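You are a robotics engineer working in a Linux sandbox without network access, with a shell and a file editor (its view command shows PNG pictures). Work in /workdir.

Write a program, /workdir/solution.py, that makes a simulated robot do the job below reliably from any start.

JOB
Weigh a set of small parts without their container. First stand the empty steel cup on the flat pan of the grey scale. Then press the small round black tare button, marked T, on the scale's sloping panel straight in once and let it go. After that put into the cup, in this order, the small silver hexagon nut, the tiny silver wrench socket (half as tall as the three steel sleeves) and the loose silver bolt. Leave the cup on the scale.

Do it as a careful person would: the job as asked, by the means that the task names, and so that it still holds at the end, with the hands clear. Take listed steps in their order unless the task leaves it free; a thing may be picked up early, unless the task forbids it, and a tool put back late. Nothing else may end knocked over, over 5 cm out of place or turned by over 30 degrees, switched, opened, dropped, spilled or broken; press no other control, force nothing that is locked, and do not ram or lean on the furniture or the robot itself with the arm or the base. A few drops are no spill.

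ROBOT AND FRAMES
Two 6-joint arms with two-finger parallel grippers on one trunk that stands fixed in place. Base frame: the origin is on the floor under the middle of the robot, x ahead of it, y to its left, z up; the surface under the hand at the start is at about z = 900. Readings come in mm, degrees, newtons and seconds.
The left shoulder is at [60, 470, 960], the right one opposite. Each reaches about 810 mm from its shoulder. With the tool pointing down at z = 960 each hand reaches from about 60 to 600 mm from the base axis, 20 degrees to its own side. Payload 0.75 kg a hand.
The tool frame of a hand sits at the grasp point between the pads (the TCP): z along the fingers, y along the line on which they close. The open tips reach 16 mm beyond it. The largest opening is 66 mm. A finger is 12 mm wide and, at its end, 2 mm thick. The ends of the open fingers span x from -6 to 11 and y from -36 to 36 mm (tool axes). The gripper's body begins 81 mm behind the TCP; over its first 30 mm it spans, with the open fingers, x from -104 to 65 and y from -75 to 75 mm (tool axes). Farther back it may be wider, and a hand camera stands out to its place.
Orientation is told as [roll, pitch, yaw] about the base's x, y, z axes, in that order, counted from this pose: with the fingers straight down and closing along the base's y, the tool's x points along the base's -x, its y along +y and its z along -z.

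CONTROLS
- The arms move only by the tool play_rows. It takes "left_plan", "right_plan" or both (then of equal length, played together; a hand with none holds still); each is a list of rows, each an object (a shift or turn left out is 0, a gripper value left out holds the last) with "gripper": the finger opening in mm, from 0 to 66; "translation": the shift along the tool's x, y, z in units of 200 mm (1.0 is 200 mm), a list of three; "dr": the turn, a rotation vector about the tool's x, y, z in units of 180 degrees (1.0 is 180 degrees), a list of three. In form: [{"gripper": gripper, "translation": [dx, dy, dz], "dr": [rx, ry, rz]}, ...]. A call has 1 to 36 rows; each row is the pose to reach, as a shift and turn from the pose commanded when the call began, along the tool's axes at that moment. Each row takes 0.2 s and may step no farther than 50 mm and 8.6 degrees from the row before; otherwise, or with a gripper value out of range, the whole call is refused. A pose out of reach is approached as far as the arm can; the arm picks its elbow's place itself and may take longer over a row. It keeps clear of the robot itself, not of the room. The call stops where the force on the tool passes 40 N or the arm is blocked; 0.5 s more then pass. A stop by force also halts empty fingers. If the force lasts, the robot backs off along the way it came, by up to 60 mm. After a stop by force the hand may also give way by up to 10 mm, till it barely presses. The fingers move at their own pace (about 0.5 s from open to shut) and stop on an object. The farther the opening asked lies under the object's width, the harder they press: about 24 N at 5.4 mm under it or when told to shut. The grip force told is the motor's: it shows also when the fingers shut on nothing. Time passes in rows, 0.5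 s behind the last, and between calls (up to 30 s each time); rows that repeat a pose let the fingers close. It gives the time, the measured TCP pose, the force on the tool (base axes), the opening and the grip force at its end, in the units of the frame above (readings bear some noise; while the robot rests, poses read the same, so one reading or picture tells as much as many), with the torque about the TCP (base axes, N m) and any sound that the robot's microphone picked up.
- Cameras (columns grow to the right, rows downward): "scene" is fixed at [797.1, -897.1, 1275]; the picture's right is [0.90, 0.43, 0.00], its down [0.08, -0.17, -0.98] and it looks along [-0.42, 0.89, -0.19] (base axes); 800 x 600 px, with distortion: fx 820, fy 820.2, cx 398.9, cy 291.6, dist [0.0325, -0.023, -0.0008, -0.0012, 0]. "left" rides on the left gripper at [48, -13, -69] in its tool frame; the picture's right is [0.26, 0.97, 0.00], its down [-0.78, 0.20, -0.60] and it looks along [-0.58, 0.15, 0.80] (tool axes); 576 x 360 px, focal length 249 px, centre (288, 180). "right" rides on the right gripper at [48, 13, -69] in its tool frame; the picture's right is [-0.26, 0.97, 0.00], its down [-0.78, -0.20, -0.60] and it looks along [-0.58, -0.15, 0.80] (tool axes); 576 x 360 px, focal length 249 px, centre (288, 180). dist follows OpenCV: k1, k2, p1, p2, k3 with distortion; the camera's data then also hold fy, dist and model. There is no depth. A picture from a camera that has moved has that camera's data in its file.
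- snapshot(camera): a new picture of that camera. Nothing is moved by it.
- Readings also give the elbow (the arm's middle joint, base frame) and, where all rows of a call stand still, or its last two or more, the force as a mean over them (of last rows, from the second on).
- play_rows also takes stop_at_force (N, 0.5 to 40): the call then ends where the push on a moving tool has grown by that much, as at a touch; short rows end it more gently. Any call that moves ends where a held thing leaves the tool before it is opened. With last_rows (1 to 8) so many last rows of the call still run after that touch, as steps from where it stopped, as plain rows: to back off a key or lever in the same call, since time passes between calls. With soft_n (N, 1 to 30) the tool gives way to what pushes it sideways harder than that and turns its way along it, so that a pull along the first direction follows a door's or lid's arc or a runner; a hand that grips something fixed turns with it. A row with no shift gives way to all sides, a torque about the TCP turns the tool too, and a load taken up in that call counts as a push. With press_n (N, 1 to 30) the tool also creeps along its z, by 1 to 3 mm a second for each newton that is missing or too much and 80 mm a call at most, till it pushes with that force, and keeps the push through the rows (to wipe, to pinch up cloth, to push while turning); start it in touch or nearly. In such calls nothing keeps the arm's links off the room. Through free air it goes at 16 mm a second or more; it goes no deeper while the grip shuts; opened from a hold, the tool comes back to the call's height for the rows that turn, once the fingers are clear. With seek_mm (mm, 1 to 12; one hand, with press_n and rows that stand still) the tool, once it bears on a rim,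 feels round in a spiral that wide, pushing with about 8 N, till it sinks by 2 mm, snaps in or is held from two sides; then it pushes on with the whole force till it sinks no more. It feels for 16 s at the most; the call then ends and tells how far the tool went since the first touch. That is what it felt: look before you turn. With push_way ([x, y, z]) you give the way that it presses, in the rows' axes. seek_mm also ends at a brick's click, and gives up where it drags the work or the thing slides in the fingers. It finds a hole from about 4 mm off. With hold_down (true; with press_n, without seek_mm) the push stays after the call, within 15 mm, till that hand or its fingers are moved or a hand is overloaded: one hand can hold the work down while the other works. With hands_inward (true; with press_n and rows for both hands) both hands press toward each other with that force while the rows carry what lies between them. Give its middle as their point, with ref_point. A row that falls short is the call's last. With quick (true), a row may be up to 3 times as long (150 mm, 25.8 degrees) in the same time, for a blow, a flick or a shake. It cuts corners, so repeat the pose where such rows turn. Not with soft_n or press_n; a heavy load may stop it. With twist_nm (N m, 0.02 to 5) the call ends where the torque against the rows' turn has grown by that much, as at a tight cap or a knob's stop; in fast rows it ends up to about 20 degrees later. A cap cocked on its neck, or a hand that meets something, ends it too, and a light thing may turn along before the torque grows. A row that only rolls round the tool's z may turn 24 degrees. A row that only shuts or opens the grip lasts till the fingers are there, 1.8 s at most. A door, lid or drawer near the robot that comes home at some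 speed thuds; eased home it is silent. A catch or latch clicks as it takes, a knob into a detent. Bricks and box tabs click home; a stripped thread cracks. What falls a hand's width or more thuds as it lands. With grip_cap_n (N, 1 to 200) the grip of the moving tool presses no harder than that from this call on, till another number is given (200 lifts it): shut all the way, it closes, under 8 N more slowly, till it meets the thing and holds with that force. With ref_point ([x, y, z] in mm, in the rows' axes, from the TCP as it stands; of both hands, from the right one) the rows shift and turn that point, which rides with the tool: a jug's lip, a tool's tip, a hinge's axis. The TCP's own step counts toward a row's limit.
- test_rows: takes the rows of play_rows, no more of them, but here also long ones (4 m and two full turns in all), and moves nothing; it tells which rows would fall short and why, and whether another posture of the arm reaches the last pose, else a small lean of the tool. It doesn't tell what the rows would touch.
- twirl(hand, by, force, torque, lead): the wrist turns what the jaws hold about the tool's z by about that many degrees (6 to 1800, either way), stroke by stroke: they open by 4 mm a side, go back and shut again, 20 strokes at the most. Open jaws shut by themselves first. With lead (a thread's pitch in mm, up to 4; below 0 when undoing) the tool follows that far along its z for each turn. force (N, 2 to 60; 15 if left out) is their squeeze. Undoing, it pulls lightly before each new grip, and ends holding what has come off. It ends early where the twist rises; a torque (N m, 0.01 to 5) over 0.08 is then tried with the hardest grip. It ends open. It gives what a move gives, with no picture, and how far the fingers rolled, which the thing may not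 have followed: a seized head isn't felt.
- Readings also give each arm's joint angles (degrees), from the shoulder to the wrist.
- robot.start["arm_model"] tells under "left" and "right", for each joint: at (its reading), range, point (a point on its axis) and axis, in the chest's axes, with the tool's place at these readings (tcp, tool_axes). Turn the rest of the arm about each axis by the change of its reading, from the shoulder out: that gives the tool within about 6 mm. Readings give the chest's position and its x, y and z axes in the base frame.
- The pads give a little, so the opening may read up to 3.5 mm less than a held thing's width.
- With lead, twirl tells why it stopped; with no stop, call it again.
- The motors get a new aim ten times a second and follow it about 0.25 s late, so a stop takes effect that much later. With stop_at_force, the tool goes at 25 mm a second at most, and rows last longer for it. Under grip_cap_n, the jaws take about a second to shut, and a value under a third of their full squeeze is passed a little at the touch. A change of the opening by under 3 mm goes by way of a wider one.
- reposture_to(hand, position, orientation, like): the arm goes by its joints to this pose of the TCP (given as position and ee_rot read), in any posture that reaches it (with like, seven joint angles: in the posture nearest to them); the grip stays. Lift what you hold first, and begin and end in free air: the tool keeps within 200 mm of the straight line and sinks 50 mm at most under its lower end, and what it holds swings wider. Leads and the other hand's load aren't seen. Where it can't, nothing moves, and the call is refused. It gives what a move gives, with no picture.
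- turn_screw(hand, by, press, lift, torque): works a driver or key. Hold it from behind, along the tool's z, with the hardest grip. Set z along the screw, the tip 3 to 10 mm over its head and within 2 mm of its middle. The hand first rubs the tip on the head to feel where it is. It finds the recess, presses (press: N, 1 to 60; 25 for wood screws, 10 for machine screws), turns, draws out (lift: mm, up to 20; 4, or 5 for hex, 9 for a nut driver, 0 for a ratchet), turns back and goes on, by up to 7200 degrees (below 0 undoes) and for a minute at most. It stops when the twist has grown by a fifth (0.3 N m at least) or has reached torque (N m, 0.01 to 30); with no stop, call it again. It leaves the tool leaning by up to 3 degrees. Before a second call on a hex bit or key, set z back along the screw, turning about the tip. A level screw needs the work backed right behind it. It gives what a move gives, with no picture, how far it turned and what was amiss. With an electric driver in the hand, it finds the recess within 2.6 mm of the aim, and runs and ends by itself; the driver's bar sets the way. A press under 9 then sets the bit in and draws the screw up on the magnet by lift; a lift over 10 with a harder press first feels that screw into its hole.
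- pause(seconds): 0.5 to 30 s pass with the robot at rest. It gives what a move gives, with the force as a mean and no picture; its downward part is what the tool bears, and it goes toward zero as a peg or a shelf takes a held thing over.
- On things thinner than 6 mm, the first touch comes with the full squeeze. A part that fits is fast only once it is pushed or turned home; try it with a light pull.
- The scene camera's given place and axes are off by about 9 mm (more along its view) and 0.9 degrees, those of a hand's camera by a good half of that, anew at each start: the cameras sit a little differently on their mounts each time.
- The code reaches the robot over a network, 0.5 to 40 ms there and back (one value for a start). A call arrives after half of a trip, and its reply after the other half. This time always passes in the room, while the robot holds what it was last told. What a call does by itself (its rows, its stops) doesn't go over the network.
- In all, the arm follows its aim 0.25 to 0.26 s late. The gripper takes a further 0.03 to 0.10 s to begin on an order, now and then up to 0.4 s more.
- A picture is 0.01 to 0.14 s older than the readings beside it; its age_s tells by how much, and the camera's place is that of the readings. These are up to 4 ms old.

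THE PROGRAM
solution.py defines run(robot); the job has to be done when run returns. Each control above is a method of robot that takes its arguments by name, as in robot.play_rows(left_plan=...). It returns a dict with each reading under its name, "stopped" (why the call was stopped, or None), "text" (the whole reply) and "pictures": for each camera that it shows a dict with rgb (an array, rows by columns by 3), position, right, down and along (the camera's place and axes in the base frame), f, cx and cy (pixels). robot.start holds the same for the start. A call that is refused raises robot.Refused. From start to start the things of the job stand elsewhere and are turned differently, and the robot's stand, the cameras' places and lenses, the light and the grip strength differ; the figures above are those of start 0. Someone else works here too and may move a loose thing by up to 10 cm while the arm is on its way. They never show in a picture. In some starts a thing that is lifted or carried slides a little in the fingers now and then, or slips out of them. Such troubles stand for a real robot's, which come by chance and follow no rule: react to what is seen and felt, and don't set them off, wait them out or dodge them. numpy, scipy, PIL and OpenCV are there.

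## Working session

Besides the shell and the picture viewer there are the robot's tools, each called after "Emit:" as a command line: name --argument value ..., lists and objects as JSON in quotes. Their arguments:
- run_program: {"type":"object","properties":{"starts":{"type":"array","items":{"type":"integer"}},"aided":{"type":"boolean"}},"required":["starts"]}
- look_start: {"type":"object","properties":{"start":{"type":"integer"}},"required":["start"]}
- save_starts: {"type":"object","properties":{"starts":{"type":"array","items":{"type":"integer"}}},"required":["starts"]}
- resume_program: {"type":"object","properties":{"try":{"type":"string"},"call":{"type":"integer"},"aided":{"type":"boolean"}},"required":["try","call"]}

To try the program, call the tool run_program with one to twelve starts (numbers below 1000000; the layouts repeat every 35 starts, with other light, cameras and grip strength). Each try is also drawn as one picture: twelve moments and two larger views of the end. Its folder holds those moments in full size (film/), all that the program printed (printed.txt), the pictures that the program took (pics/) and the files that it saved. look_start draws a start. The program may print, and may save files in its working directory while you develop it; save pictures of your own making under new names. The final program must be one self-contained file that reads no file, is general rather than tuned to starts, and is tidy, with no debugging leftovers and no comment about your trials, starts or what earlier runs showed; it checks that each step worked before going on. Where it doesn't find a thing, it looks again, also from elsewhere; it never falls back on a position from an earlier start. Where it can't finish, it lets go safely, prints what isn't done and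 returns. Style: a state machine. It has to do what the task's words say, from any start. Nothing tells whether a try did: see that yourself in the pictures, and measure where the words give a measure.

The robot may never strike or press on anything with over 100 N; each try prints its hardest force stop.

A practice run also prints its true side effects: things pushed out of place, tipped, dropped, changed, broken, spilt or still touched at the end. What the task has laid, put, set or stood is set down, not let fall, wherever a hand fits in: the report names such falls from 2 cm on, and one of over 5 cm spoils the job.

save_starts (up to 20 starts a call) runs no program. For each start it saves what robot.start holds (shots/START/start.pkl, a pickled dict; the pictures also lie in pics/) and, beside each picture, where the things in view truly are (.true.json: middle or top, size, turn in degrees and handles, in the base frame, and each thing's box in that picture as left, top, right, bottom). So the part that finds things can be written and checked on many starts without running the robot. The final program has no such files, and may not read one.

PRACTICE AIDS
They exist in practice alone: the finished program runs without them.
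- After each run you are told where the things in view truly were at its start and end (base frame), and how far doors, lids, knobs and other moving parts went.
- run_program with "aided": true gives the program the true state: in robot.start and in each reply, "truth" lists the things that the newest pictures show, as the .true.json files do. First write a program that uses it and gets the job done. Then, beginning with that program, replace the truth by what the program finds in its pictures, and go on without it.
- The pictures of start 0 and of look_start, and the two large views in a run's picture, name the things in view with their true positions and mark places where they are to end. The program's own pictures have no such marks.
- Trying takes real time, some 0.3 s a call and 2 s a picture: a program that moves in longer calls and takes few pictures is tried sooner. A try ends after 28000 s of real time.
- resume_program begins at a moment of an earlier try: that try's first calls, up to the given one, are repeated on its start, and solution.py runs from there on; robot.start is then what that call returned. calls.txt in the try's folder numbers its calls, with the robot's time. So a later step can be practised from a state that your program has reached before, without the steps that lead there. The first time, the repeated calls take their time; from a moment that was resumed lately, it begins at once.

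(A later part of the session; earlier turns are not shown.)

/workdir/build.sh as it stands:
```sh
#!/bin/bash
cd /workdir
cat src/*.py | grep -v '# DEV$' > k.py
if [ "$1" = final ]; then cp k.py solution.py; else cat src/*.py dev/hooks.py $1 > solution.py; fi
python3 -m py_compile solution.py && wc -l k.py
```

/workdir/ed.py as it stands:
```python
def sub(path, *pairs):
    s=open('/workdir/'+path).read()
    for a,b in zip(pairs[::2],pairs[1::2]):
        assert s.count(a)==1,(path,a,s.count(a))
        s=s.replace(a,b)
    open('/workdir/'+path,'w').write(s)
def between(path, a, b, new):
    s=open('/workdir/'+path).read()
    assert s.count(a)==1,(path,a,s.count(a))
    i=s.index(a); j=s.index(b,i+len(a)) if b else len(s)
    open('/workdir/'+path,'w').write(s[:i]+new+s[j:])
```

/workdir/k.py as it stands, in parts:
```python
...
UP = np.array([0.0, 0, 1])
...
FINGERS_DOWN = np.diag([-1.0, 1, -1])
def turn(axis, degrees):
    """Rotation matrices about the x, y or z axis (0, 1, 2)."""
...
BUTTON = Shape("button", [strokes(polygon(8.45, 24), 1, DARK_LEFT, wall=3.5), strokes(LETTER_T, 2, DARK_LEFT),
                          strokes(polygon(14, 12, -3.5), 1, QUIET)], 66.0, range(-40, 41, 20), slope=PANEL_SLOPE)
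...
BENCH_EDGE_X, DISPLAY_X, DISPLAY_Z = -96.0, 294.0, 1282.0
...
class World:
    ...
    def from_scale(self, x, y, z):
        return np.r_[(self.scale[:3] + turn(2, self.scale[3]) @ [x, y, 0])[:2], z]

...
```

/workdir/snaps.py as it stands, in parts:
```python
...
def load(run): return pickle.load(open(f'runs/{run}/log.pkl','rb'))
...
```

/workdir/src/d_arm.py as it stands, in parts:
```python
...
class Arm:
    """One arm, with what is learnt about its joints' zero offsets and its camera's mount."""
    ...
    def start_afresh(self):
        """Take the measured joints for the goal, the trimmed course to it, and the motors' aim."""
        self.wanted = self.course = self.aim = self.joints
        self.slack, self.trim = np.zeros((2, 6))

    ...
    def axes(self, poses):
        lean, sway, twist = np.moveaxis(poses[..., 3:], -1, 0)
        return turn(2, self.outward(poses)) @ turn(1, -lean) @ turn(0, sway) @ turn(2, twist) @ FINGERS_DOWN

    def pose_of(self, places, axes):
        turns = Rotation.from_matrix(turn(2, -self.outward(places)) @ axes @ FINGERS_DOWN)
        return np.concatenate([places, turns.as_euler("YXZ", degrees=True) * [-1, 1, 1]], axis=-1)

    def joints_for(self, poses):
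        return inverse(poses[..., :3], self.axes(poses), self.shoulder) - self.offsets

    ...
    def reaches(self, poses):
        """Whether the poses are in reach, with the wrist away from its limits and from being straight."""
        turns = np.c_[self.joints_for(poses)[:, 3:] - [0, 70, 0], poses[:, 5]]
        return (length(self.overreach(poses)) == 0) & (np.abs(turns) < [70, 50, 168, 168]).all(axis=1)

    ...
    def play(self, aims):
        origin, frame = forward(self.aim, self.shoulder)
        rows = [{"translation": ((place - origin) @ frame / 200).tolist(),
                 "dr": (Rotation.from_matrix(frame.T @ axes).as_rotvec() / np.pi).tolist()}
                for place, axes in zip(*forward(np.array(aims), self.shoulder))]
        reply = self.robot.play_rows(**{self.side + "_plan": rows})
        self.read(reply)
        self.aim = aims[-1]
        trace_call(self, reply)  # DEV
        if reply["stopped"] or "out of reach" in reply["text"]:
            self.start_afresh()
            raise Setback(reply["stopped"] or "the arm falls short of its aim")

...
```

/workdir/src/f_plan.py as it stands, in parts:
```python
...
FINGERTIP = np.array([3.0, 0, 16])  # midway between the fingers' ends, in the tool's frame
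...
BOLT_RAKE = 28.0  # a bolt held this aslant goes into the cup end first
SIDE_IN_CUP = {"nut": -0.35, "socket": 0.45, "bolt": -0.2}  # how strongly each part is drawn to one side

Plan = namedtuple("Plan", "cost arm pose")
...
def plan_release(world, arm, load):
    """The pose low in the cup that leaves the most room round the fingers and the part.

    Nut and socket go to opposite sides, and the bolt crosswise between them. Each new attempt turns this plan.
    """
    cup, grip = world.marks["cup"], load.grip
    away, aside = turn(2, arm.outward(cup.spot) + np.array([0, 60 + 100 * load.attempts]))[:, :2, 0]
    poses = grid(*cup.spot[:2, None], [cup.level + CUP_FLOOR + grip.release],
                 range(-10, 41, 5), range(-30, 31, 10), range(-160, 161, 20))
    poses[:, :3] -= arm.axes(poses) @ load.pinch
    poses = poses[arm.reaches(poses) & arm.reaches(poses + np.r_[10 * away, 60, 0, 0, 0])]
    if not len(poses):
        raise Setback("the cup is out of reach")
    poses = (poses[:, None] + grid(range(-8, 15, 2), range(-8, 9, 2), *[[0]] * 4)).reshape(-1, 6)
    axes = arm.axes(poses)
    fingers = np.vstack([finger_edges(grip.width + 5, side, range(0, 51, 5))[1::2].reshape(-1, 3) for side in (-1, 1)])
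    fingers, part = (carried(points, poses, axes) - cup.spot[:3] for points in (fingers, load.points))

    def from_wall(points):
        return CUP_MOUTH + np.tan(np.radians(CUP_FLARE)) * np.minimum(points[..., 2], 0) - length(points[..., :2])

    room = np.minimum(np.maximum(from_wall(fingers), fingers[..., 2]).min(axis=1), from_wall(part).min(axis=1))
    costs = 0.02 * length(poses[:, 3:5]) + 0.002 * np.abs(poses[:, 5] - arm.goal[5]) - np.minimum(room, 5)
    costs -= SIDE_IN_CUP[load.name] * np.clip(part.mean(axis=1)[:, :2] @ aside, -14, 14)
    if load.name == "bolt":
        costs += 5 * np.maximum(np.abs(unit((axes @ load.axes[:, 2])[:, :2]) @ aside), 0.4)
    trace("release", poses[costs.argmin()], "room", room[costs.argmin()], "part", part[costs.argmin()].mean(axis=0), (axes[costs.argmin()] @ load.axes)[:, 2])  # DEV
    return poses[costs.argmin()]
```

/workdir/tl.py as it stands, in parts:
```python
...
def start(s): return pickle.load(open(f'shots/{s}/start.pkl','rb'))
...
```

Emit:
run_program --starts '[210,211,212,214,216,219,221,222,225,226,227,228]' --aided true

```text
start 210: the program ran to its end; ended at 382 s after 190 calls; force stops 0; side effects: none; picture: runs/020_start210/film.png
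truly, at the start (base frame, mm): steel cup middle [349.0, 34.0, 925.0], turned 154.0 degrees; parts scale pan top [510.0, 300.0, 1005.0], turned -90.0 degrees; parts scale tare button middle [346.0, 240.0, 964.0], slid to -0.0 (shut 0.0, open 2.0); nut middle [329.0, -40.0, 904.0], turned -167.0 degrees; socket middle [317.0, -93.0, 914.0], turned 18.0 degrees; bolt middle [475.0, -104.0, 909.0], turned -164.0 degrees; parts scale middle [490.0, 300.0, 1110.0], turned -90.0 degrees; vee block middle [575.0, -530.0, 944.0], turned -86.0 degrees; vee block middle [560.0, -375.0, 922.0], turned -2.0 degrees; steel sleeve middle [550.0, -280.0, 927.0], turned -90.0 degrees; steel sleeve middle [555.0, -220.0, 927.0], turned -70.0 degrees; right bench drawer middle [444.0, -519.0, 754.0], slid to 0.0 (shut 0.0, open 360.0); left bench drawer middle [444.0, 271.0, 754.0], slid to 0.0 (shut 0.0, open 360.0)
truly, at the end (base frame, mm): steel cup middle [468.0, 302.0, 1030.0], turned -169.0 degrees; parts scale pan top [510.0, 300.0, 1005.0], turned -90.0 degrees; parts scale tare button middle [346.0, 240.0, 964.0], slid to -0.0 (shut 0.0, open 2.0); hand brush middle [339.0, 600.0, 939.0], turned 0.0 degrees; parts scale middle [490.0, 300.0, 1110.0], turned -90.0 degrees; vee block middle [575.0, -530.0, 944.0], turned -86.0 degrees; vee block middle [560.0, -375.0, 922.0], turned -2.0 degrees; wire wheel deburrer plug middle [600.0, 637.0, 985.0], turned 0.0 degrees; steel sleeve middle [550.0, -280.0, 927.0], turned -90.0 degrees; steel sleeve middle [555.0, -220.0, 927.0], turned -70.0 degrees; cracked sleeve middle [548.0, -160.0, 927.0], turned -50.0 degrees
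truly, parts that move: parts scale tare button slides from 0 (shut) to 2 (open) mm: -0 at the start, -0 to 2 on the way, -0 at the end; right bench drawer slides from 0 (shut) to 360 (open) mm: 0 at the start, 0 to 0 on the way, 0 at the end; left bench drawer slides from 0 (shut) to 360 (open) mm: 0 at the start, 0 to 0 on the way, 0 at the end; ink pad lid turns from 0 (shut) to 175 (open) degrees: -0 at the start, -0 to -0 on the way, -0 at the end

start 211: the program ran to its end; ended at 326 s after 164 calls; force stops 0; side effects: none; picture: runs/020_start211/film.png
truly, at the start (base frame, mm): steel cup middle [474.0, 67.0, 925.0], turned 20.0 degrees; parts scale pan top [510.0, 300.0, 1005.0], turned -90.0 degrees; parts scale tare button middle [346.0, 240.0, 964.0], slid to -0.0 (shut 0.0, open 2.0); nut middle [370.0, 22.0, 904.0], turned -69.0 degrees; socket middle [321.0, -51.0, 914.0], turned 164.0 degrees; bolt middle [394.0, -121.0, 909.0], turned 86.0 degrees; parts scale middle [490.0, 300.0, 1110.0], turned -90.0 degrees; cracked sleeve middle [548.0, -160.0, 927.0], turned -50.0 degrees; steel sleeve middle [555.0, -220.0, 927.0], turned -70.0 degrees; steel sleeve middle [550.0, -280.0, 927.0], turned -90.0 degrees; oil brush middle [620.0, -30.0, 907.0], turned 0.0 degrees; steel blank middle [640.0, -120.0, 906.0], turned -88.0 degrees
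truly, at the end (base frame, mm): steel cup middle [469.0, 304.0, 1030.0], turned 40.0 degrees; parts scale pan top [510.0, 300.0, 1005.0], turned -90.0 degrees; parts scale tare button middle [346.0, 240.0, 964.0], slid to -0.0 (shut 0.0, open 2.0); hand brush middle [339.0, 600.0, 939.0], turned 0.0 degrees; parts scale middle [490.0, 300.0, 1110.0], turned -90.0 degrees; vee block middle [575.0, -530.0, 944.0], turned -86.0 degrees; vee block middle [560.0, -375.0, 922.0], turned -2.0 degrees; wire wheel deburrer plug middle [600.0, 637.0, 985.0], turned 0.0 degrees; setup block middle [565.0, -775.0, 934.0], turned 2.0 degrees; wire wheel deburrer cord middle [682.0, 555.0, 908.0]
truly, parts that move: parts scale tare button slides from 0 (shut) to 2 (open) mm: -0 at the start, -0 to 2 on the way, -0 at the end; press ram slides from 0 (shut) to 40 (open) mm: 0 at the start, 0 to 0 on the way, 0 at the end; ink pad lid turns from 0 (shut) to 175 (open) degrees: -0 at the start, -0 to -0 on the way, -0 at the end; deburrer power button slides from 0 (shut) to 4 (open) mm: -0 at the start, -0 to -0 on the way, -0 at the end

start 212: the program ran to its end; ended at 311 s after 162 calls; force stops 0; side effects: none; picture: runs/020_start212/film.png
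truly, at the start (base frame, mm): steel cup middle [597.0, 164.0, 925.0], turned 111.0 degrees; parts scale pan top [510.0, 400.0, 1005.0], turned -90.0 degrees; parts scale tare button middle [346.0, 340.0, 964.0], slid to -0.0 (shut 0.0, open 2.0); nut middle [287.0, 172.0, 904.0], turned -6.0 degrees; socket middle [268.0, -11.0, 914.0], turned -4.0 degrees; bolt middle [362.0, 17.0, 909.0], turned 2.0 degrees; parts scale middle [490.0, 400.0, 1110.0], turned -90.0 degrees; vee block middle [575.0, -430.0, 944.0], turned -86.0 degrees; vee block middle [560.0, -275.0, 922.0], turned -2.0 degrees; setup block middle [565.0, -675.0, 934.0], turned 2.0 degrees; steel sleeve middle [550.0, -180.0, 927.0], turned -90.0 degrees; oil brush middle [620.0, 70.0, 907.0], turned 0.0 degrees
truly, at the end (base frame, mm): steel cup middle [473.0, 399.0, 1030.0], turned 129.0 degrees; parts scale pan top [510.0, 400.0, 1005.0], turned -90.0 degrees; parts scale tare button middle [346.0, 340.0, 964.0], slid to -0.0 (shut 0.0, open 2.0); parts scale middle [490.0, 400.0, 1110.0], turned -90.0 degrees; hand brush middle [339.0, 700.0, 939.0], turned 0.0 degrees; vee block middle [575.0, -430.0, 944.0], turned -86.0 degrees; vee block middle [560.0, -275.0, 922.0], turned -2.0 degrees; setup block middle [565.0, -675.0, 934.0], turned 2.0 degrees; wire wheel deburrer plug middle [600.0, 737.0, 985.0], turned 0.0 degrees; steel sleeve middle [550.0, -180.0, 927.0], turned -90.0 degrees
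truly, parts that move: parts scale tare button slides from 0 (shut) to 2 (open) mm: -0 at the start, -0 to 2 on the way, -0 at the end; ink pad lid turns from 0 (shut) to 175 (open) degrees: -0 at the start, -0 to -0 on the way, -0 at the end; left bench drawer slides from 0 (shut) to 360 (open) mm: 0 at the start, 0 to 0 on the way, 0 at the end; deburrer power button slides from 0 (shut) to 4 (open) mm: -0 at the start, -0 to -0 on the way, -0 at the end

start 214: the program ran to its end; ended at 365 s after 187 calls; force stops 0; side effects: none; picture: runs/020_start214/film.png
truly, at the start (base frame, mm): steel cup middle [518.0, -28.0, 925.0], turned 6.0 degrees; parts scale pan top [560.0, 350.0, 1005.0], turned -90.0 degrees; parts scale tare button middle [397.0, 290.0, 964.0], slid to -0.0 (shut 0.0, open 2.0); nut middle [417.0, -4.0, 904.0], turned 94.0 degrees; socket middle [319.0, -65.0, 914.0], turned 166.0 degrees; bolt middle [437.0, -89.0, 909.0], turned -116.0 degrees; parts scale middle [540.0, 350.0, 1110.0], turned -90.0 degrees; cracked sleeve middle [598.0, -110.0, 927.0], turned -50.0 degrees; steel sleeve middle [605.0, -170.0, 927.0], turned -70.0 degrees; steel sleeve middle [600.0, -230.0, 927.0], turned -90.0 degrees
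truly, at the end (base frame, mm): steel cup middle [509.0, 341.0, 1030.0], turned 20.0 degrees; parts scale pan top [560.0, 350.0, 1005.0], turned -90.0 degrees; parts scale tare button middle [397.0, 290.0, 964.0], slid to -0.0 (shut 0.0, open 2.0); hand brush middle [389.0, 650.0, 939.0], turned 0.0 degrees; parts scale middle [540.0, 350.0, 1110.0], turned -90.0 degrees; vee block middle [625.0, -480.0, 944.0], turned -86.0 degrees; vee block middle [610.0, -325.0, 922.0], turned -2.0 degrees; wire wheel deburrer plug middle [650.0, 687.0, 985.0], turned 0.0 degrees; right bench drawer middle [494.0, -469.0, 754.0], slid to 0.0 (shut 0.0, open 360.0); setup block middle [615.0, -725.0, 934.0], turned 2.0 degrees
truly, parts that move: parts scale tare button slides from 0 (shut) to 2 (open) mm: -0 at the start, -0 to 2 on the way, -0 at the end; left bench drawer slides from 0 (shut) to 360 (open) mm: 0 at the start, 0 to 0 on the way, 0 at the end; ink pad lid turns from 0 (shut) to 175 (open) degrees: -0 at the start, -0 to -0 on the way, -0 at the end; right bench drawer slides from 0 (shut) to 360 (open) mm: 0 at the start, 0 to 0 on the way, 0 at the end

start 216: the program ran to its end; ended at 386 s after 193 calls; force stops 0; side effects: none; picture: runs/020_start216/film.png
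truly, at the start (base frame, mm): steel cup middle [413.0, 83.0, 925.0], turned -90.0 degrees; parts scale pan top [560.0, 350.0, 1005.0], turned -90.0 degrees; parts scale tare button middle [396.0, 290.0, 964.0], slid to -0.0 (shut 0.0, open 2.0); nut middle [353.0, -4.0, 904.0], turned -85.0 degrees; socket middle [502.0, 132.0, 914.0], turned -54.0 degrees; bolt middle [485.0, -118.0, 909.0], turned -2.0 degrees; parts scale middle [540.0, 350.0, 1110.0], turned -90.0 degrees; vee block middle [625.0, -480.0, 944.0], turned -86.0 degrees; vee block middle [610.0, -325.0, 922.0], turned -2.0 degrees; steel sleeve middle [600.0, -230.0, 927.0], turned -90.0 degrees; right bench drawer middle [494.0, -469.0, 754.0], slid to 0.0 (shut 0.0, open 360.0)
truly, at the end (base frame, mm): steel cup middle [516.0, 349.0, 1030.0], turned -44.0 degrees; parts scale pan top [560.0, 350.0, 1005.0], turned -90.0 degrees; parts scale tare button middle [396.0, 290.0, 964.0], slid to -0.0 (shut 0.0, open 2.0); hand brush middle [389.0, 650.0, 939.0], turned 0.0 degrees; parts scale middle [540.0, 350.0, 1110.0], turned -90.0 degrees; vee block middle [625.0, -480.0, 944.0], turned -86.0 degrees; vee block middle [610.0, -325.0, 922.0], turned -2.0 degrees; wire wheel deburrer plug middle [650.0, 687.0, 985.0], turned 0.0 degrees; steel sleeve middle [600.0, -230.0, 927.0], turned -90.0 degrees; right bench drawer middle [494.0, -469.0, 754.0], slid to 0.0 (shut 0.0, open 360.0)
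truly, parts that move: parts scale tare button slides from 0 (shut) to 2 (open) mm: -0 at the start, -0 to 2 on the way, -0 at the end; right bench drawer slides from 0 (shut) to 360 (open) mm: 0 at the start, 0 to 0 on the way, 0 at the end; left bench drawer slides from 0 (shut) to 360 (open) mm: 0 at the start, 0 to 0 on the way, 0 at the end; ink pad lid turns from 0 (shut) to 175 (open) degrees: -0 at the start, -0 to -0 on the way, -0 at the end; deburrer power button slides from 0 (shut) to 4 (open) mm: -0 at the start, -0 to -0 on the way, -0 at the end

start 219: the program ran to its end; ended at 411 s after 206 calls; force stops 0; side effects: none; picture: runs/020_start219/film.png
truly, at the start (base frame, mm): steel cup middle [464.0, 77.0, 925.0], turned -156.0 degrees; parts scale pan top [510.0, 300.0, 1005.0], turned -90.0 degrees; parts scale tare button middle [346.0, 240.0, 964.0], slid to -0.0 (shut 0.0, open 2.0); nut middle [426.0, -26.0, 904.0], turned -101.0 degrees; socket middle [339.0, 8.0, 914.0], turned -113.0 degrees; bolt middle [414.0, -113.0, 909.0], turned 177.0 degrees; parts scale middle [490.0, 300.0, 1110.0], turned -90.0 degrees; vee block middle [575.0, -530.0, 944.0], turned -86.0 degrees; vee block middle [560.0, -375.0, 922.0], turned -2.0 degrees; steel sleeve middle [550.0, -280.0, 927.0], turned -90.0 degrees; steel sleeve middle [555.0, -220.0, 927.0], turned -70.0 degrees; right bench drawer middle [444.0, -519.0, 754.0], slid to 0.0 (shut 0.0, open 360.0); left bench drawer middle [444.0, 271.0, 754.0], slid to 0.0 (shut 0.0, open 360.0); hand brush middle [339.0, 600.0, 939.0], turned 0.0 degrees
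truly, at the end (base frame, mm): steel cup middle [469.0, 304.0, 1030.0], turned -130.0 degrees; parts scale pan top [510.0, 300.0, 1005.0], turned -90.0 degrees; hand brush middle [339.0, 600.0, 939.0], turned 0.0 degrees; parts scale middle [490.0, 300.0, 1110.0], turned -90.0 degrees; vee block middle [575.0, -530.0, 944.0], turned -86.0 degrees; vee block middle [560.0, -375.0, 922.0], turned -2.0 degrees; wire wheel deburrer plug middle [600.0, 637.0, 985.0], turned 0.0 degrees; steel sleeve middle [550.0, -280.0, 927.0], turned -90.0 degrees; steel sleeve middle [555.0, -220.0, 927.0], turned -70.0 degrees; wire wheel deburrer cord middle [682.0, 555.0, 908.0]; cracked sleeve middle [548.0, -160.0, 927.0], turned -50.0 degrees
truly, parts that move: parts scale tare button slides from 0 (shut) to 2 (open) mm: -0 at the start, -0 to 2 on the way, -0 at the end; right bench drawer slides from 0 (shut) to 360 (open) mm: 0 at the start, 0 to 0 on the way, 0 at the end; left bench drawer slides from 0 (shut) to 360 (open) mm: 0 at the start, 0 to 0 on the way, 0 at the end; ink pad lid turns from 0 (shut) to 175 (open) degrees: -0 at the start, -0 to -0 on the way, -0 at the end; deburrer power button slides from 0 (shut) to 4 (open) mm: -0 at the start, -0 to -0 on the way, -0 at the end
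approach: the socket is not where it was

start 221: the program ran to its end; ended at 332 s after 167 calls; force stops 0; side effects: none; picture: runs/020_start221/film.png
truly, at the start (base frame, mm): steel cup middle [450.0, 84.0, 925.0], turned -90.0 degrees; parts scale pan top [560.0, 350.0, 1005.0], turned -90.0 degrees; parts scale tare button middle [396.0, 290.0, 964.0], slid to -0.0 (shut 0.0, open 2.0); nut middle [354.0, 155.0, 904.0], turned 154.0 degrees; socket middle [446.0, -37.0, 914.0], turned -90.0 degrees; bolt middle [396.0, -41.0, 909.0], turned -109.0 degrees; parts scale middle [540.0, 350.0, 1110.0], turned -90.0 degrees; vee block middle [625.0, -480.0, 944.0], turned -86.0 degrees; vee block middle [610.0, -325.0, 922.0], turned -2.0 degrees; right bench drawer middle [494.0, -469.0, 754.0], slid to 0.0 (shut 0.0, open 360.0); steel sleeve middle [600.0, -230.0, 927.0], turned -90.0 degrees
truly, at the end (base frame, mm): steel cup middle [520.0, 352.0, 1030.0], turned -59.0 degrees; parts scale pan top [560.0, 350.0, 1005.0], turned -90.0 degrees; parts scale tare button middle [396.0, 290.0, 964.0], slid to -0.0 (shut 0.0, open 2.0); hand brush middle [389.0, 650.0, 939.0], turned 0.0 degrees; parts scale middle [540.0, 350.0, 1110.0], turned -90.0 degrees; vee block middle [625.0, -480.0, 944.0], turned -86.0 degrees; right bench drawer middle [494.0, -469.0, 754.0], slid to 0.0 (shut 0.0, open 360.0); wire wheel deburrer plug middle [650.0, 687.0, 985.0], turned 0.0 degrees; steel sleeve middle [600.0, -230.0, 927.0], turned -90.0 degrees; setup block middle [615.0, -725.0, 934.0], turned 2.0 degrees
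truly, parts that move: parts scale tare button slides from 0 (shut) to 2 (open) mm: -0 at the start, -0 to 2 on the way, -0 at the end; right bench drawer slides from 0 (shut) to 360 (open) mm: 0 at the start, 0 to 0 on the way, 0 at the end; left bench drawer slides from 0 (shut) to 360 (open) mm: 0 at the start, 0 to 0 on the way, 0 at the end; ink pad lid turns from 0 (shut) to 175 (open) degrees: -0 at the start, -0 to -0 on the way, -0 at the end; wire wheel turns from 0 (shut) to 360 (open) degrees: 0 at the start, 0 to 0 on the way, 0 at the end; deburrer power button slides from 0 (shut) to 4 (open) mm: -0 at the start, -0 to -0 on the way, -0 at the end

start 222: the program ran to its end; ended at 335 s after 164 calls; force stops 0; side effects: none; picture: runs/020_start222/film.png
truly, at the start (base frame, mm): steel cup middle [436.0, 54.0, 925.0], turned -128.0 degrees; parts scale pan top [510.0, 300.0, 1005.0], turned -90.0 degrees; parts scale tare button middle [346.0, 240.0, 964.0], slid to -0.0 (shut 0.0, open 2.0); nut middle [304.0, -21.0, 904.0], turned 15.0 degrees; socket middle [301.0, -156.0, 914.0], turned -120.0 degrees; bolt middle [417.0, -42.0, 909.0], turned 119.0 degrees; parts scale middle [490.0, 300.0, 1110.0], turned -90.0 degrees; cracked sleeve middle [548.0, -160.0, 927.0], turned -50.0 degrees; steel sleeve middle [555.0, -220.0, 927.0], turned -70.0 degrees; steel sleeve middle [550.0, -280.0, 927.0], turned -90.0 degrees; oil brush middle [620.0, -30.0, 907.0], turned 0.0 degrees; steel blank middle [640.0, -120.0, 906.0], turned -88.0 degrees
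truly, at the end (base frame, mm): steel cup middle [473.0, 301.0, 1030.0], turned -102.0 degrees; parts scale pan top [510.0, 300.0, 1005.0], turned -90.0 degrees; parts scale tare button middle [346.0, 240.0, 964.0], slid to -0.0 (shut 0.0, open 2.0); hand brush middle [339.0, 600.0, 939.0], turned 0.0 degrees; parts scale middle [490.0, 300.0, 1110.0], turned -90.0 degrees; vee block middle [575.0, -530.0, 944.0], turned -86.0 degrees; vee block middle [560.0, -375.0, 922.0], turned -2.0 degrees; wire wheel deburrer plug middle [600.0, 637.0, 985.0], turned 0.0 degrees; steel sleeve middle [550.0, -280.0, 927.0], turned -90.0 degrees; steel sleeve middle [555.0, -220.0, 927.0], turned -70.0 degrees; setup block middle [565.0, -775.0, 934.0], turned 2.0 degrees
truly, parts that move: parts scale tare button slides from 0 (shut) to 2 (open) mm: -0 at the start, -0 to 2 on the way, -0 at the end; left bench drawer slides from 0 (shut) to 360 (open) mm: 0 at the start, 0 to 0 on the way, 0 at the end; ink pad lid turns from 0 (shut) to 175 (open) degrees: -0 at the start, -0 to -0 on the way, -0 at the end

start 225: the program ran to its end; ended at 376 s after 191 calls; force stops 0; side effects: none; picture: runs/020_start225/film.png
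truly, at the start (base frame, mm): steel cup middle [615.0, 170.0, 925.0], turned 45.0 degrees; parts scale pan top [510.0, 400.0, 1005.0], turned -90.0 degrees; parts scale tare button middle [346.0, 340.0, 964.0], slid to -0.0 (shut 0.0, open 2.0); nut middle [370.0, 191.0, 904.0], turned 91.0 degrees; socket middle [266.0, 82.0, 914.0], turned 141.0 degrees; bolt middle [423.0, -73.0, 909.0], turned -139.0 degrees; parts scale middle [490.0, 400.0, 1110.0], turned -90.0 degrees; vee block middle [575.0, -430.0, 944.0], turned -86.0 degrees; vee block middle [560.0, -275.0, 922.0], turned -2.0 degrees; setup block middle [565.0, -675.0, 934.0], turned 2.0 degrees; steel sleeve middle [550.0, -180.0, 927.0], turned -90.0 degrees
truly, at the end (base frame, mm): steel cup middle [472.0, 401.0, 1030.0], turned 63.0 degrees; parts scale tare button middle [346.0, 340.0, 964.0], slid to -0.0 (shut 0.0, open 2.0); nut middle [465.0, 390.0, 1013.0], turned 36.0 degrees; socket middle [481.0, 417.0, 1023.0], turned -176.0 degrees; bolt middle [472.0, 402.0, 1027.0], turned 107.0 degrees; parts scale middle [490.0, 400.0, 1110.0], turned -90.0 degrees; hand brush middle [339.0, 700.0, 939.0], turned 0.0 degrees; vee block middle [575.0, -430.0, 944.0], turned -86.0 degrees; vee block middle [560.0, -275.0, 922.0], turned -2.0 degrees; setup block middle [565.0, -675.0, 934.0], turned 2.0 degrees; wire wheel deburrer plug middle [600.0, 737.0, 985.0], turned 0.0 degrees; steel sleeve middle [550.0, -180.0, 927.0], turned -90.0 degrees
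truly, parts that move: parts scale tare button slides from 0 (shut) to 2 (open) mm: -0 at the start, -0 to 2 on the way, -0 at the end; left bench drawer slides from 0 (shut) to 360 (open) mm: 0 at the start, 0 to 0 on the way, 0 at the end; ink pad lid turns from 0 (shut) to 175 (open) degrees: -0 at the start, -0 to -0 on the way, -0 at the end; right bench drawer slides from 0 (shut) to 360 (open) mm: 0 at the start, 0 to 0 on the way, 0 at the end; deburrer power button slides from 0 (shut) to 4 (open) mm: -0 at the start, -0 to -0 on the way, -0 at the end

start 226: the program ran to its end; ended at 349 s after 176 calls; force stops 0; side effects: none; picture: runs/020_start226/film.png
truly, at the start (base frame, mm): steel cup middle [568.0, 184.0, 925.0], turned -179.0 degrees; parts scale pan top [510.0, 400.0, 1005.0], turned -90.0 degrees; parts scale tare button middle [346.0, 340.0, 964.0], slid to -0.0 (shut 0.0, open 2.0); nut middle [298.0, 171.0, 904.0], turned -136.0 degrees; socket middle [325.0, -16.0, 914.0], turned 120.0 degrees; bolt middle [491.0, 15.0, 909.0], turned -102.0 degrees; parts scale middle [490.0, 400.0, 1110.0], turned -90.0 degrees; vee block middle [575.0, -430.0, 944.0], turned -86.0 degrees; setup block middle [565.0, -675.0, 934.0], turned 2.0 degrees; steel sleeve middle [550.0, -180.0, 927.0], turned -90.0 degrees
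truly, at the end (base frame, mm): steel cup middle [470.0, 403.0, 1030.0], turned -162.0 degrees; parts scale pan top [510.0, 400.0, 1005.0], turned -90.0 degrees; parts scale tare button middle [346.0, 340.0, 964.0], slid to -0.0 (shut 0.0, open 2.0); parts scale middle [490.0, 400.0, 1110.0], turned -90.0 degrees; hand brush middle [339.0, 700.0, 939.0], turned 0.0 degrees; vee block middle [575.0, -430.0, 944.0], turned -86.0 degrees; setup block middle [565.0, -675.0, 934.0], turned 2.0 degrees; wire wheel deburrer plug middle [600.0, 737.0, 985.0], turned 0.0 degrees; steel sleeve middle [550.0, -180.0, 927.0], turned -90.0 degrees
truly, parts that move: parts scale tare button slides from 0 (shut) to 2 (open) mm: -0 at the start, -0 to 2 on the way, -0 at the end; ink pad lid turns from 0 (shut) to 175 (open) degrees: -0 at the start, -0 to -0 on the way, -0 at the end; right bench drawer slides from 0 (shut) to 360 (open) mm: 0 at the start, 0 to 0 on the way, 0 at the end; left bench drawer slides from 0 (shut) to 360 (open) mm: 0 at the start, 0 to 0 on the way, 0 at the end; deburrer power button slides from 0 (shut) to 4 (open) mm: -0 at the start, -0 to -0 on the way, -0 at the end
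approach: the bolt is not where it was

start 227: the program ran to its end; ended at 393 s after 202 calls; force stops 0; side effects: none; picture: runs/020_start227/film.png
truly, at the start (base frame, mm): steel cup middle [353.0, 47.0, 925.0], turned -103.0 degrees; parts scale pan top [510.0, 300.0, 1005.0], turned -90.0 degrees; parts scale tare button middle [346.0, 240.0, 964.0], slid to -0.0 (shut 0.0, open 2.0); nut middle [277.0, 55.0, 904.0], turned -45.0 degrees; socket middle [427.0, 5.0, 914.0], turned 27.0 degrees; bolt middle [491.0, -80.0, 909.0], turned 104.0 degrees; parts scale middle [490.0, 300.0, 1110.0], turned -90.0 degrees; vee block middle [575.0, -530.0, 944.0], turned -86.0 degrees; vee block middle [560.0, -375.0, 922.0], turned -2.0 degrees; steel sleeve middle [550.0, -280.0, 927.0], turned -90.0 degrees; steel sleeve middle [555.0, -220.0, 927.0], turned -70.0 degrees; left bench drawer middle [444.0, 271.0, 754.0], slid to 0.0 (shut 0.0, open 360.0); hand brush middle [339.0, 600.0, 939.0], turned 0.0 degrees
truly, at the end (base frame, mm): steel cup middle [468.0, 300.0, 1030.0], turned -66.0 degrees; parts scale pan top [510.0, 300.0, 1005.0], turned -90.0 degrees; parts scale tare button middle [346.0, 240.0, 964.0], slid to -0.0 (shut 0.0, open 2.0); hand brush middle [339.0, 600.0, 939.0], turned 0.0 degrees; parts scale middle [490.0, 300.0, 1110.0], turned -90.0 degrees; vee block middle [575.0, -530.0, 944.0], turned -86.0 degrees; vee block middle [560.0, -375.0, 922.0], turned -2.0 degrees; wire wheel deburrer plug middle [600.0, 637.0, 985.0], turned 0.0 degrees; steel sleeve middle [550.0, -280.0, 927.0], turned -90.0 degrees; steel sleeve middle [555.0, -220.0, 927.0], turned -70.0 degrees; wire wheel deburrer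 cord middle [682.0, 555.0, 908.0]
truly, parts that move: parts scale tare button slides from 0 (shut) to 2 (open) mm: -0 at the start, -0 to 2 on the way, -0 at the end; left bench drawer slides from 0 (shut) to 360 (open) mm: 0 at the start, 0 to 0 on the way, 0 at the end; ink pad lid turns from 0 (shut) to 175 (open) degrees: -0 at the start, -0 to -0 on the way, -0 at the end; deburrer power button slides from 0 (shut) to 4 (open) mm: -0 at the start, -0 to -0 on the way, -0 at the end
approach: the bolt is not where it was

start 228: the program ran to its end; ended at 314 s after 165 calls; force stops 0; side effects: none; picture: runs/020_start228/film.png
truly, at the start (base frame, mm): steel cup middle [565.0, 149.0, 925.0], turned -163.0 degrees; parts scale pan top [510.0, 400.0, 1005.0], turned -90.0 degrees; parts scale tare button middle [346.0, 340.0, 964.0], slid to -0.0 (shut 0.0, open 2.0); nut middle [381.0, 130.0, 904.0], turned -56.0 degrees; socket middle [394.0, 39.0, 914.0], turned -177.0 degrees; bolt middle [456.0, 8.0, 909.0], turned 91.0 degrees; parts scale middle [490.0, 400.0, 1110.0], turned -90.0 degrees; vee block middle [575.0, -430.0, 944.0], turned -86.0 degrees; setup block middle [565.0, -675.0, 934.0], turned 2.0 degrees; vee block middle [560.0, -275.0, 922.0], turned -2.0 degrees; steel sleeve middle [550.0, -180.0, 927.0], turned -90.0 degrees
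truly, at the end (base frame, mm): steel cup middle [473.0, 403.0, 1030.0], turned -138.0 degrees; parts scale pan top [510.0, 400.0, 1005.0], turned -90.0 degrees; bolt middle [471.0, 391.0, 1043.0], turned -47.0 degrees; parts scale middle [490.0, 400.0, 1110.0], turned -90.0 degrees; hand brush middle [339.0, 700.0, 939.0], turned 0.0 degrees; vee block middle [575.0, -430.0, 944.0], turned -86.0 degrees; setup block middle [565.0, -675.0, 934.0], turned 2.0 degrees; vee block middle [560.0, -275.0, 922.0], turned -2.0 degrees; wire wheel deburrer plug middle [600.0, 737.0, 985.0], turned 0.0 degrees; steel sleeve middle [550.0, -180.0, 927.0], turned -90.0 degrees
truly, parts that move: parts scale tare button slides from 0 (shut) to 2 (open) mm: -0 at the start, -0 to 2 on the way, -0 at the end; left bench drawer slides from 0 (shut) to 360 (open) mm: 0 at the start, 0 to 0 on the way, 0 at the end; ink pad lid turns from 0 (shut) to 175 (open) degrees: -0 at the start, -0 to -0 on the way, -0 at the end; deburrer power button slides from 0 (shut) to 4 (open) mm: -0 at the start, -0 to -0 on the way, -0 at the end; wire wheel turns from 0 (shut) to 360 (open) degrees: 0 at the start, 0 to 0 on the way, 0 at the end
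```

```bash
cd /workdir && python3 au.py 20 2>&1 | cut -c1-420
```

```text
20:210 | ev c 1.09/0.09 n 1.03/0.01 s 0.97/0.34 b 0.89/0.14 | fit cu 0.67 bu 0.64 nu 0.85 so 0.95 bo 0.77 | fall n 24>13 s 31>23 b 37>29 | end n r13 z13 t0 s r19 z23 t0 b r3 z29 t25 cupshift 3 | room 1.8 2.6 2.1 | disp 89.8/99.6 | clicks 1 dz 3.7 | setbacks 0
20:211 | ev c 1.19/0.15 n 1.23/0.04 s 0.84/0.19 b 0.99/0.26 | fit cu 0.61 bu 0.69 nu 0.86 so 0.91 bo 0.81 | fall n 25>13 s 30>23 b 37>33 | end n r12 z13 t0 s r18 z23 t0 b r8 z33 t37 cupshift 3 | room 2.1 4.3 4.3 | disp 90.7/99.7 | clicks 1 dz 5.2 | setbacks 0
20:212 | ev c 0.62/0.01 n 1.34/0.04 s 0.77/0.19 b 0.94/0.30 | fit cu 0.69 bu 0.70 nu 0.86 so 0.83 bo 0.68 | fall n 29>13 s 36>23 b 38>28 | end n r13 z13 t0 s r17 z23 t0 b r3 z28 t40 cupshift 2 | room 1.8 4.0 3.9 | disp 90.0/99.5 | clicks 1 dz 3.6 | setbacks 0
20:214 | ev c 1.02/0.10 n 1.43/0.10 s 0.88/0.28 b 0.88/0.10 | fit cu 0.53 bu 0.70 nu 0.87 so 0.91 bo 0.72 | fall n 28>13 s 34>23 b 37>28 | end n r10 z13 t0 s r19 z23 t0 b r4 z28 t41 cupshift 9 | room 1.7 3.9 1.0 | disp 88.9/99.5 | clicks 1 dz 2. | setbacks 0
20:216 | ev c 1.17/0.19 n 1.16/0.10 s 1.05/0.13 b 0.91/0.12 | fit cu 0.69 bu 0.67 nu 0.92 so 0.77 bo 0.78 | fall n 25>13 s 33>23 b 38>32 | end n r9 z13 t0 s r17 z23 t0 b r7 z32 t34 cupshift 5 | room 1.4 3.5 1.7 | disp 89.5/99.7 | clicks 1 dz 4.1 | setbacks 0
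20:219 | ev c 1.08/0.09 n 1.34/0.11 s 0.84/0.11 b 1.05/0.13 | fit cu 0.67 bu 0.61 nu 0.86 so 0.55 bo 0.75 | fall n 26>13 s 32>23 b 39>29 | end n r16 z13 t0 s r18 z23 t0 b r2 z29 t25 cupshift 4 | room 2.6 3.7 1.4 | disp 88.6/99.5 | clicks 1 dz 4.3 | setbacks 1
20:221 | ev c 1.00/0.08 n 1.37/0.10 s 1.16/0.21 b 1.04/0.22 | fit cu 0.67 bu 0.65 nu 0.93 so 0.72 bo 0.66 | fall n 27>13 s 31>23 b 37>29 | end n r8 z13 t0 s r18 z23 t0 b r4 z29 t58 cupshift 3 | room 2.1 3.4 3.1 | disp 88.8/99.2 | clicks 1 dz 4.3 | setbacks 0
20:222 | ev c 1.18/0.14 n 1.17/0.00 s 0.71/0.32 b 1.07/0.15 | fit cu 0.67 bu 0.67 nu 0.89 so 0.76 bo 0.72 | fall n 25>13 s 29>23 b 45>31 | end n r13 z13 t0 s r18 z23 t0 b r5 z31 t30 cupshift 4 | room 1.0 2.4 1.3 | disp 88.8/99.0 | clicks 1 dz 5.5 | setbacks 0
20:225 | ev c 0.49/0.03 n 1.20/0.10 s 1.05/0.29 b 0.94/0.28 | fit cu 0.70 bu 0.65 nu 0.86 so 0.50 bo 0.71 | fall n 28>13 s 31>23 b 36>27 | end n r13 z13 t0 s r18 z23 t0 b r1 z27 t25 cupshift 3 | room 2.4 4.1 1.2 | disp 89.9/99.7 | clicks 1 dz 5.3 | setbacks 0
20:226 | ev c 0.63 n 1.46/0.06 s 1.00/0.20 b 1.15/0.32 | fit cu 0.60 bu 0.67 nu 0.87 so 0.81 bo 0.64 | fall n 27>13 s 30>23 b 36>28 | end n r11 z13 t0 s r17 z23 t0 b r2 z28 t39 cupshift 2 | room 2.4 3.3 1.0 | disp 89.0/99.1 | clicks 1 dz 4.1 | setbacks 1
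20:227 | ev c 1.01/0.05 n 1.32/0.11 s 1.44/0.15 b 0.84/0.22 | fit cu 0.65 bu 0.68 nu 0.88 so 0.83 bo 0.81 | fall n 25>13 s 32>23 b 38>29 | end n r9 z13 t0 s r18 z23 t0 b r2 z29 t25 cupshift 3 | room 1.4 3.3 1.5 | disp 90.3/99.6 | clicks 1 dz 3.4 | setbacks 1
20:228 | ev c 0.54/0.04 n 1.38/0.11 s 1.33/0.18 b 1.04/0.27 | fit cu 0.66 bu 0.69 nu 0.85 so 0.71 bo 0.71 | fall n 25>13 s 30>23 b 44>43 | end n r10 z13 t0 s r18 z23 t0 b r12 z43 t46 cupshift 2 | room 1.3 4.4 3.3 | disp 89.5/99.7 | clicks 1 dz 4.2 | setbacks 0
```

View /tmp/a.png

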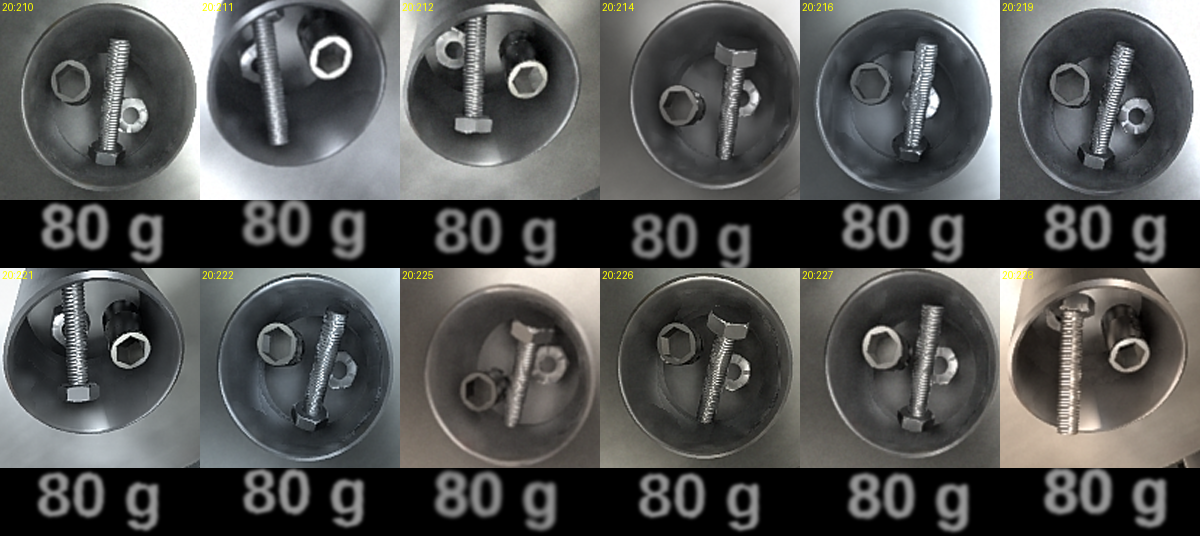

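```bash
cd /workdir && python3 - <<'E'
from ed import *
sub('src/f_plan.py','''SIDE_IN_CUP = {"nut": -0.35, "socket": 0.45, "bolt": -0.2}  # how strongly each part is drawn to one side
''','''PLACE_IN_CUP = {"nut": -10.0, "socket": 13.0, "bolt": -3.0}  # from its middle, along one diameter
''','''    costs -= SIDE_IN_CUP[load.name] * np.clip(part.mean(axis=1)[:, :2] @ aside, -14, 14)
''','''    costs += 0.4 * np.abs(part.mean(axis=1)[:, :2] @ aside - PLACE_IN_CUP[load.name])
''')
sub('src/d_arm.py','''        reply = self.robot.play_rows(**{self.side + "_plan": rows})
''','''        try:
            reply = self.robot.play_rows(**{self.side + "_plan": rows})
        except self.robot.Refused:
            self.start_afresh()
            raise
''')
E
./build.sh; cat > t24.py <<'E'
from lk import *
import json, collections
C=collections.Counter(); P=collections.defaultdict(list)
for n in range(35):
    T={}
    for f in glob.glob(f'shots/{n}/pics/*.true.json'):
        j=json.load(open(f)); j=j if isinstance(j,list) else j.get('things',j)
        for t in j: T[t['name']]=t
    s=T['parts scale']['centre']; C[(round(s[0]+20),round(s[1]),T['parts scale']['yaw'])]+=1
    for k in ('steel cup','nut','socket','bolt'):
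        if k in T: P[k].append(T[k]['centre'][:2])
print(C); print({k:(np.min(v,0),np.max(v,0)) for k,v in P.items()})
rb=types.SimpleNamespace(start=pickle.load(open('shots/0/start.pkl','rb'))); arm=Arm(rb,'left')
for px in (460,510,560,610):
  for py in (150,200,250,500,550,600):
    w=World([arm]); w.scale=np.array([px-166,py-60,966,0.]); w.clutter=np.zeros((800,800))
    ax=turn(1,-60)@FINGERS_DOWN; d=arm.pose_of(w.from_scale(DISPLAY_X-250,60,DISPLAY_Z-80),ax)
    ax=BUTTON.axes(0)@FINGERS_DOWN; b=np.array([arm.pose_of(w.scale[:3]-ax@(FINGERTIP+k*UP),ax) for k in (70,-8)])
    c=w.from_scale(126,60,1055); o=np.array([np.r_[c,20,0,0],np.r_[c-[0,0,25],0,0,0],np.r_[c+[0,0,35],0,0,0]])
    print(px,py,'disp',arm.joints_for(d).round(),'button',arm.reaches(b),arm.joints_for(b)[1].round(),'cup',arm.reaches(o))
E
python3 t24.py
```

```text
1302 k.py
Counter({(510, 400, -90.0): 12, (510, 300, -90.0): 9, (560, 350, -90.0): 9, (610, 400, -90.0): 2, (560, 250, -90.0): 1, (560, 450, -90.0): 1, (510, 500, -90.0): 1})
{'steel cup': (array([349., -55.]), array([615., 274.])), 'nut': (array([263., -83.]), array([505., 260.])), 'socket': (array([ 266., -156.]), array([502., 307.])), 'bolt': (array([ 340., -187.]), array([559., 121.]))}
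460 150 disp [-72. -83.  75.  57.  78. -74.] button [ True  True] [-71. -67.  86.  32.  64. -84.] cup [ True  True  True]
460 200 disp [-69. -92.  85.  57.  75. -73.] button [ True  True] [-68. -76.  97.  33.  61. -83.] cup [ True  True  True]
460 250 disp [ -64. -100.   92.   55.   72.  -70.] button [ True  True] [-65. -84. 107.  33.  58. -81.] cup [ True  True  True]
460 500 disp [  16. -125.  107.  -18.   50.   20.] button [ True  True] [ -13. -121.  136.    9.   45.  -18.] cup [ True  True  True]
460 550 disp [  37. -121.  106.  -38.   58.   44.] button [ True  True] [   9. -121.  136.   -6.   45.   12.] cup [ True  True  True]
460 600 disp [  51. -114.  102.  -48.   65.   57.] button [ True  True] [  28. -117.  134.  -19.   47.   38.] cup [ True  True  True]
510 150 disp [-64. -79.  71.  55.  72. -69.] button [ True  True] [-65. -64.  81.  31.  62. -77.] cup [ True False False]
510 200 disp [-60. -87.  81.  54.  68. -68.] button [ True  True] [-61. -72.  92.  32.  58. -76.] cup [ True  True False]
510 250 disp [-55. -95.  88.  52.  64. -64.] button [ True  True] [-57. -79. 102.  32.  54. -73.] cup [ True  True  True]
510 500 disp [  11. -116.  103.  -14.   44.   15.] button [ True  True] [  -9. -109.  129.    8.   40.  -14.] cup [ True  True  True]
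510 550 disp [  27. -113.  101.  -32.   49.   36.] button [ True  True] [   6. -109.  129.   -5.   39.    9.] cup [ True  True  True]
510 600 disp [  40. -108.   98.  -43.   55.   50.] button [ True  True] [  21. -106.  127.  -16.   41.   31.] cup [ True  True  True]
560 150 disp [-57. -74.  65.  52.  68. -64.] button [ True  True] [-59. -60.  75.  30.  61. -70.] cup [ True False False]
560 200 disp [-53. -82.  75.  51.  63. -62.] button [ True  True] [-55. -67.  86.  30.  56. -69.] cup [ True False False]
560 250 disp [-47. -89.  83.  48.  58. -59.] button [ True  True] [-51. -74.  95.  30.  52. -66.] cup [ True  True False]
560 500 disp [   8. -107.   97.  -11.   40.   13.] button [ True  True] [ -7. -98. 121.   6.  37. -11.] cup [ True  True  True]
560 550 disp [  21. -104.   96.  -27.   44.   31.] button [ True  True] [  5. -98. 121.  -4.  37.   8.] cup [ True  True  True]
560 600 disp [  32. -100.   92.  -38.   49.   45.] button [ True  True] [ 17. -97. 120. -14.  38.  26.] cup [ True  True  True]
610 150 disp [-51. -68.  57.  49.  64. -58.] button [ True  True] [-54. -54.  66.  28.  62. -63.] cup [False False False]
610 200 disp [-47. -76.  67.  47.  59. -57.] button [ True  True] [-50. -62.  78.  28.  56. -62.] cup [ True False False]
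610 250 disp [-41. -83.  75.  44.  54. -53.] button [ True  True] [-45. -68.  87.  27.  51. -59.] cup [ True False False]
610 500 disp [  7. -98.  90.  -9.  38.  11.] button [ True  True] [ -6. -89. 112.   5.  36. -10.] cup [ True  True False]
610 550 disp [ 17. -96.  89. -23.  41.  27.] button [ True  True] [  4. -89. 112.  -4.  36.   6.] cup [ True  True False]
610 600 disp [ 27. -92.  85. -34.  45.  40.] button [ True  True] [ 14. -87. 111. -12.  37.  22.] cup [ True False False]
```

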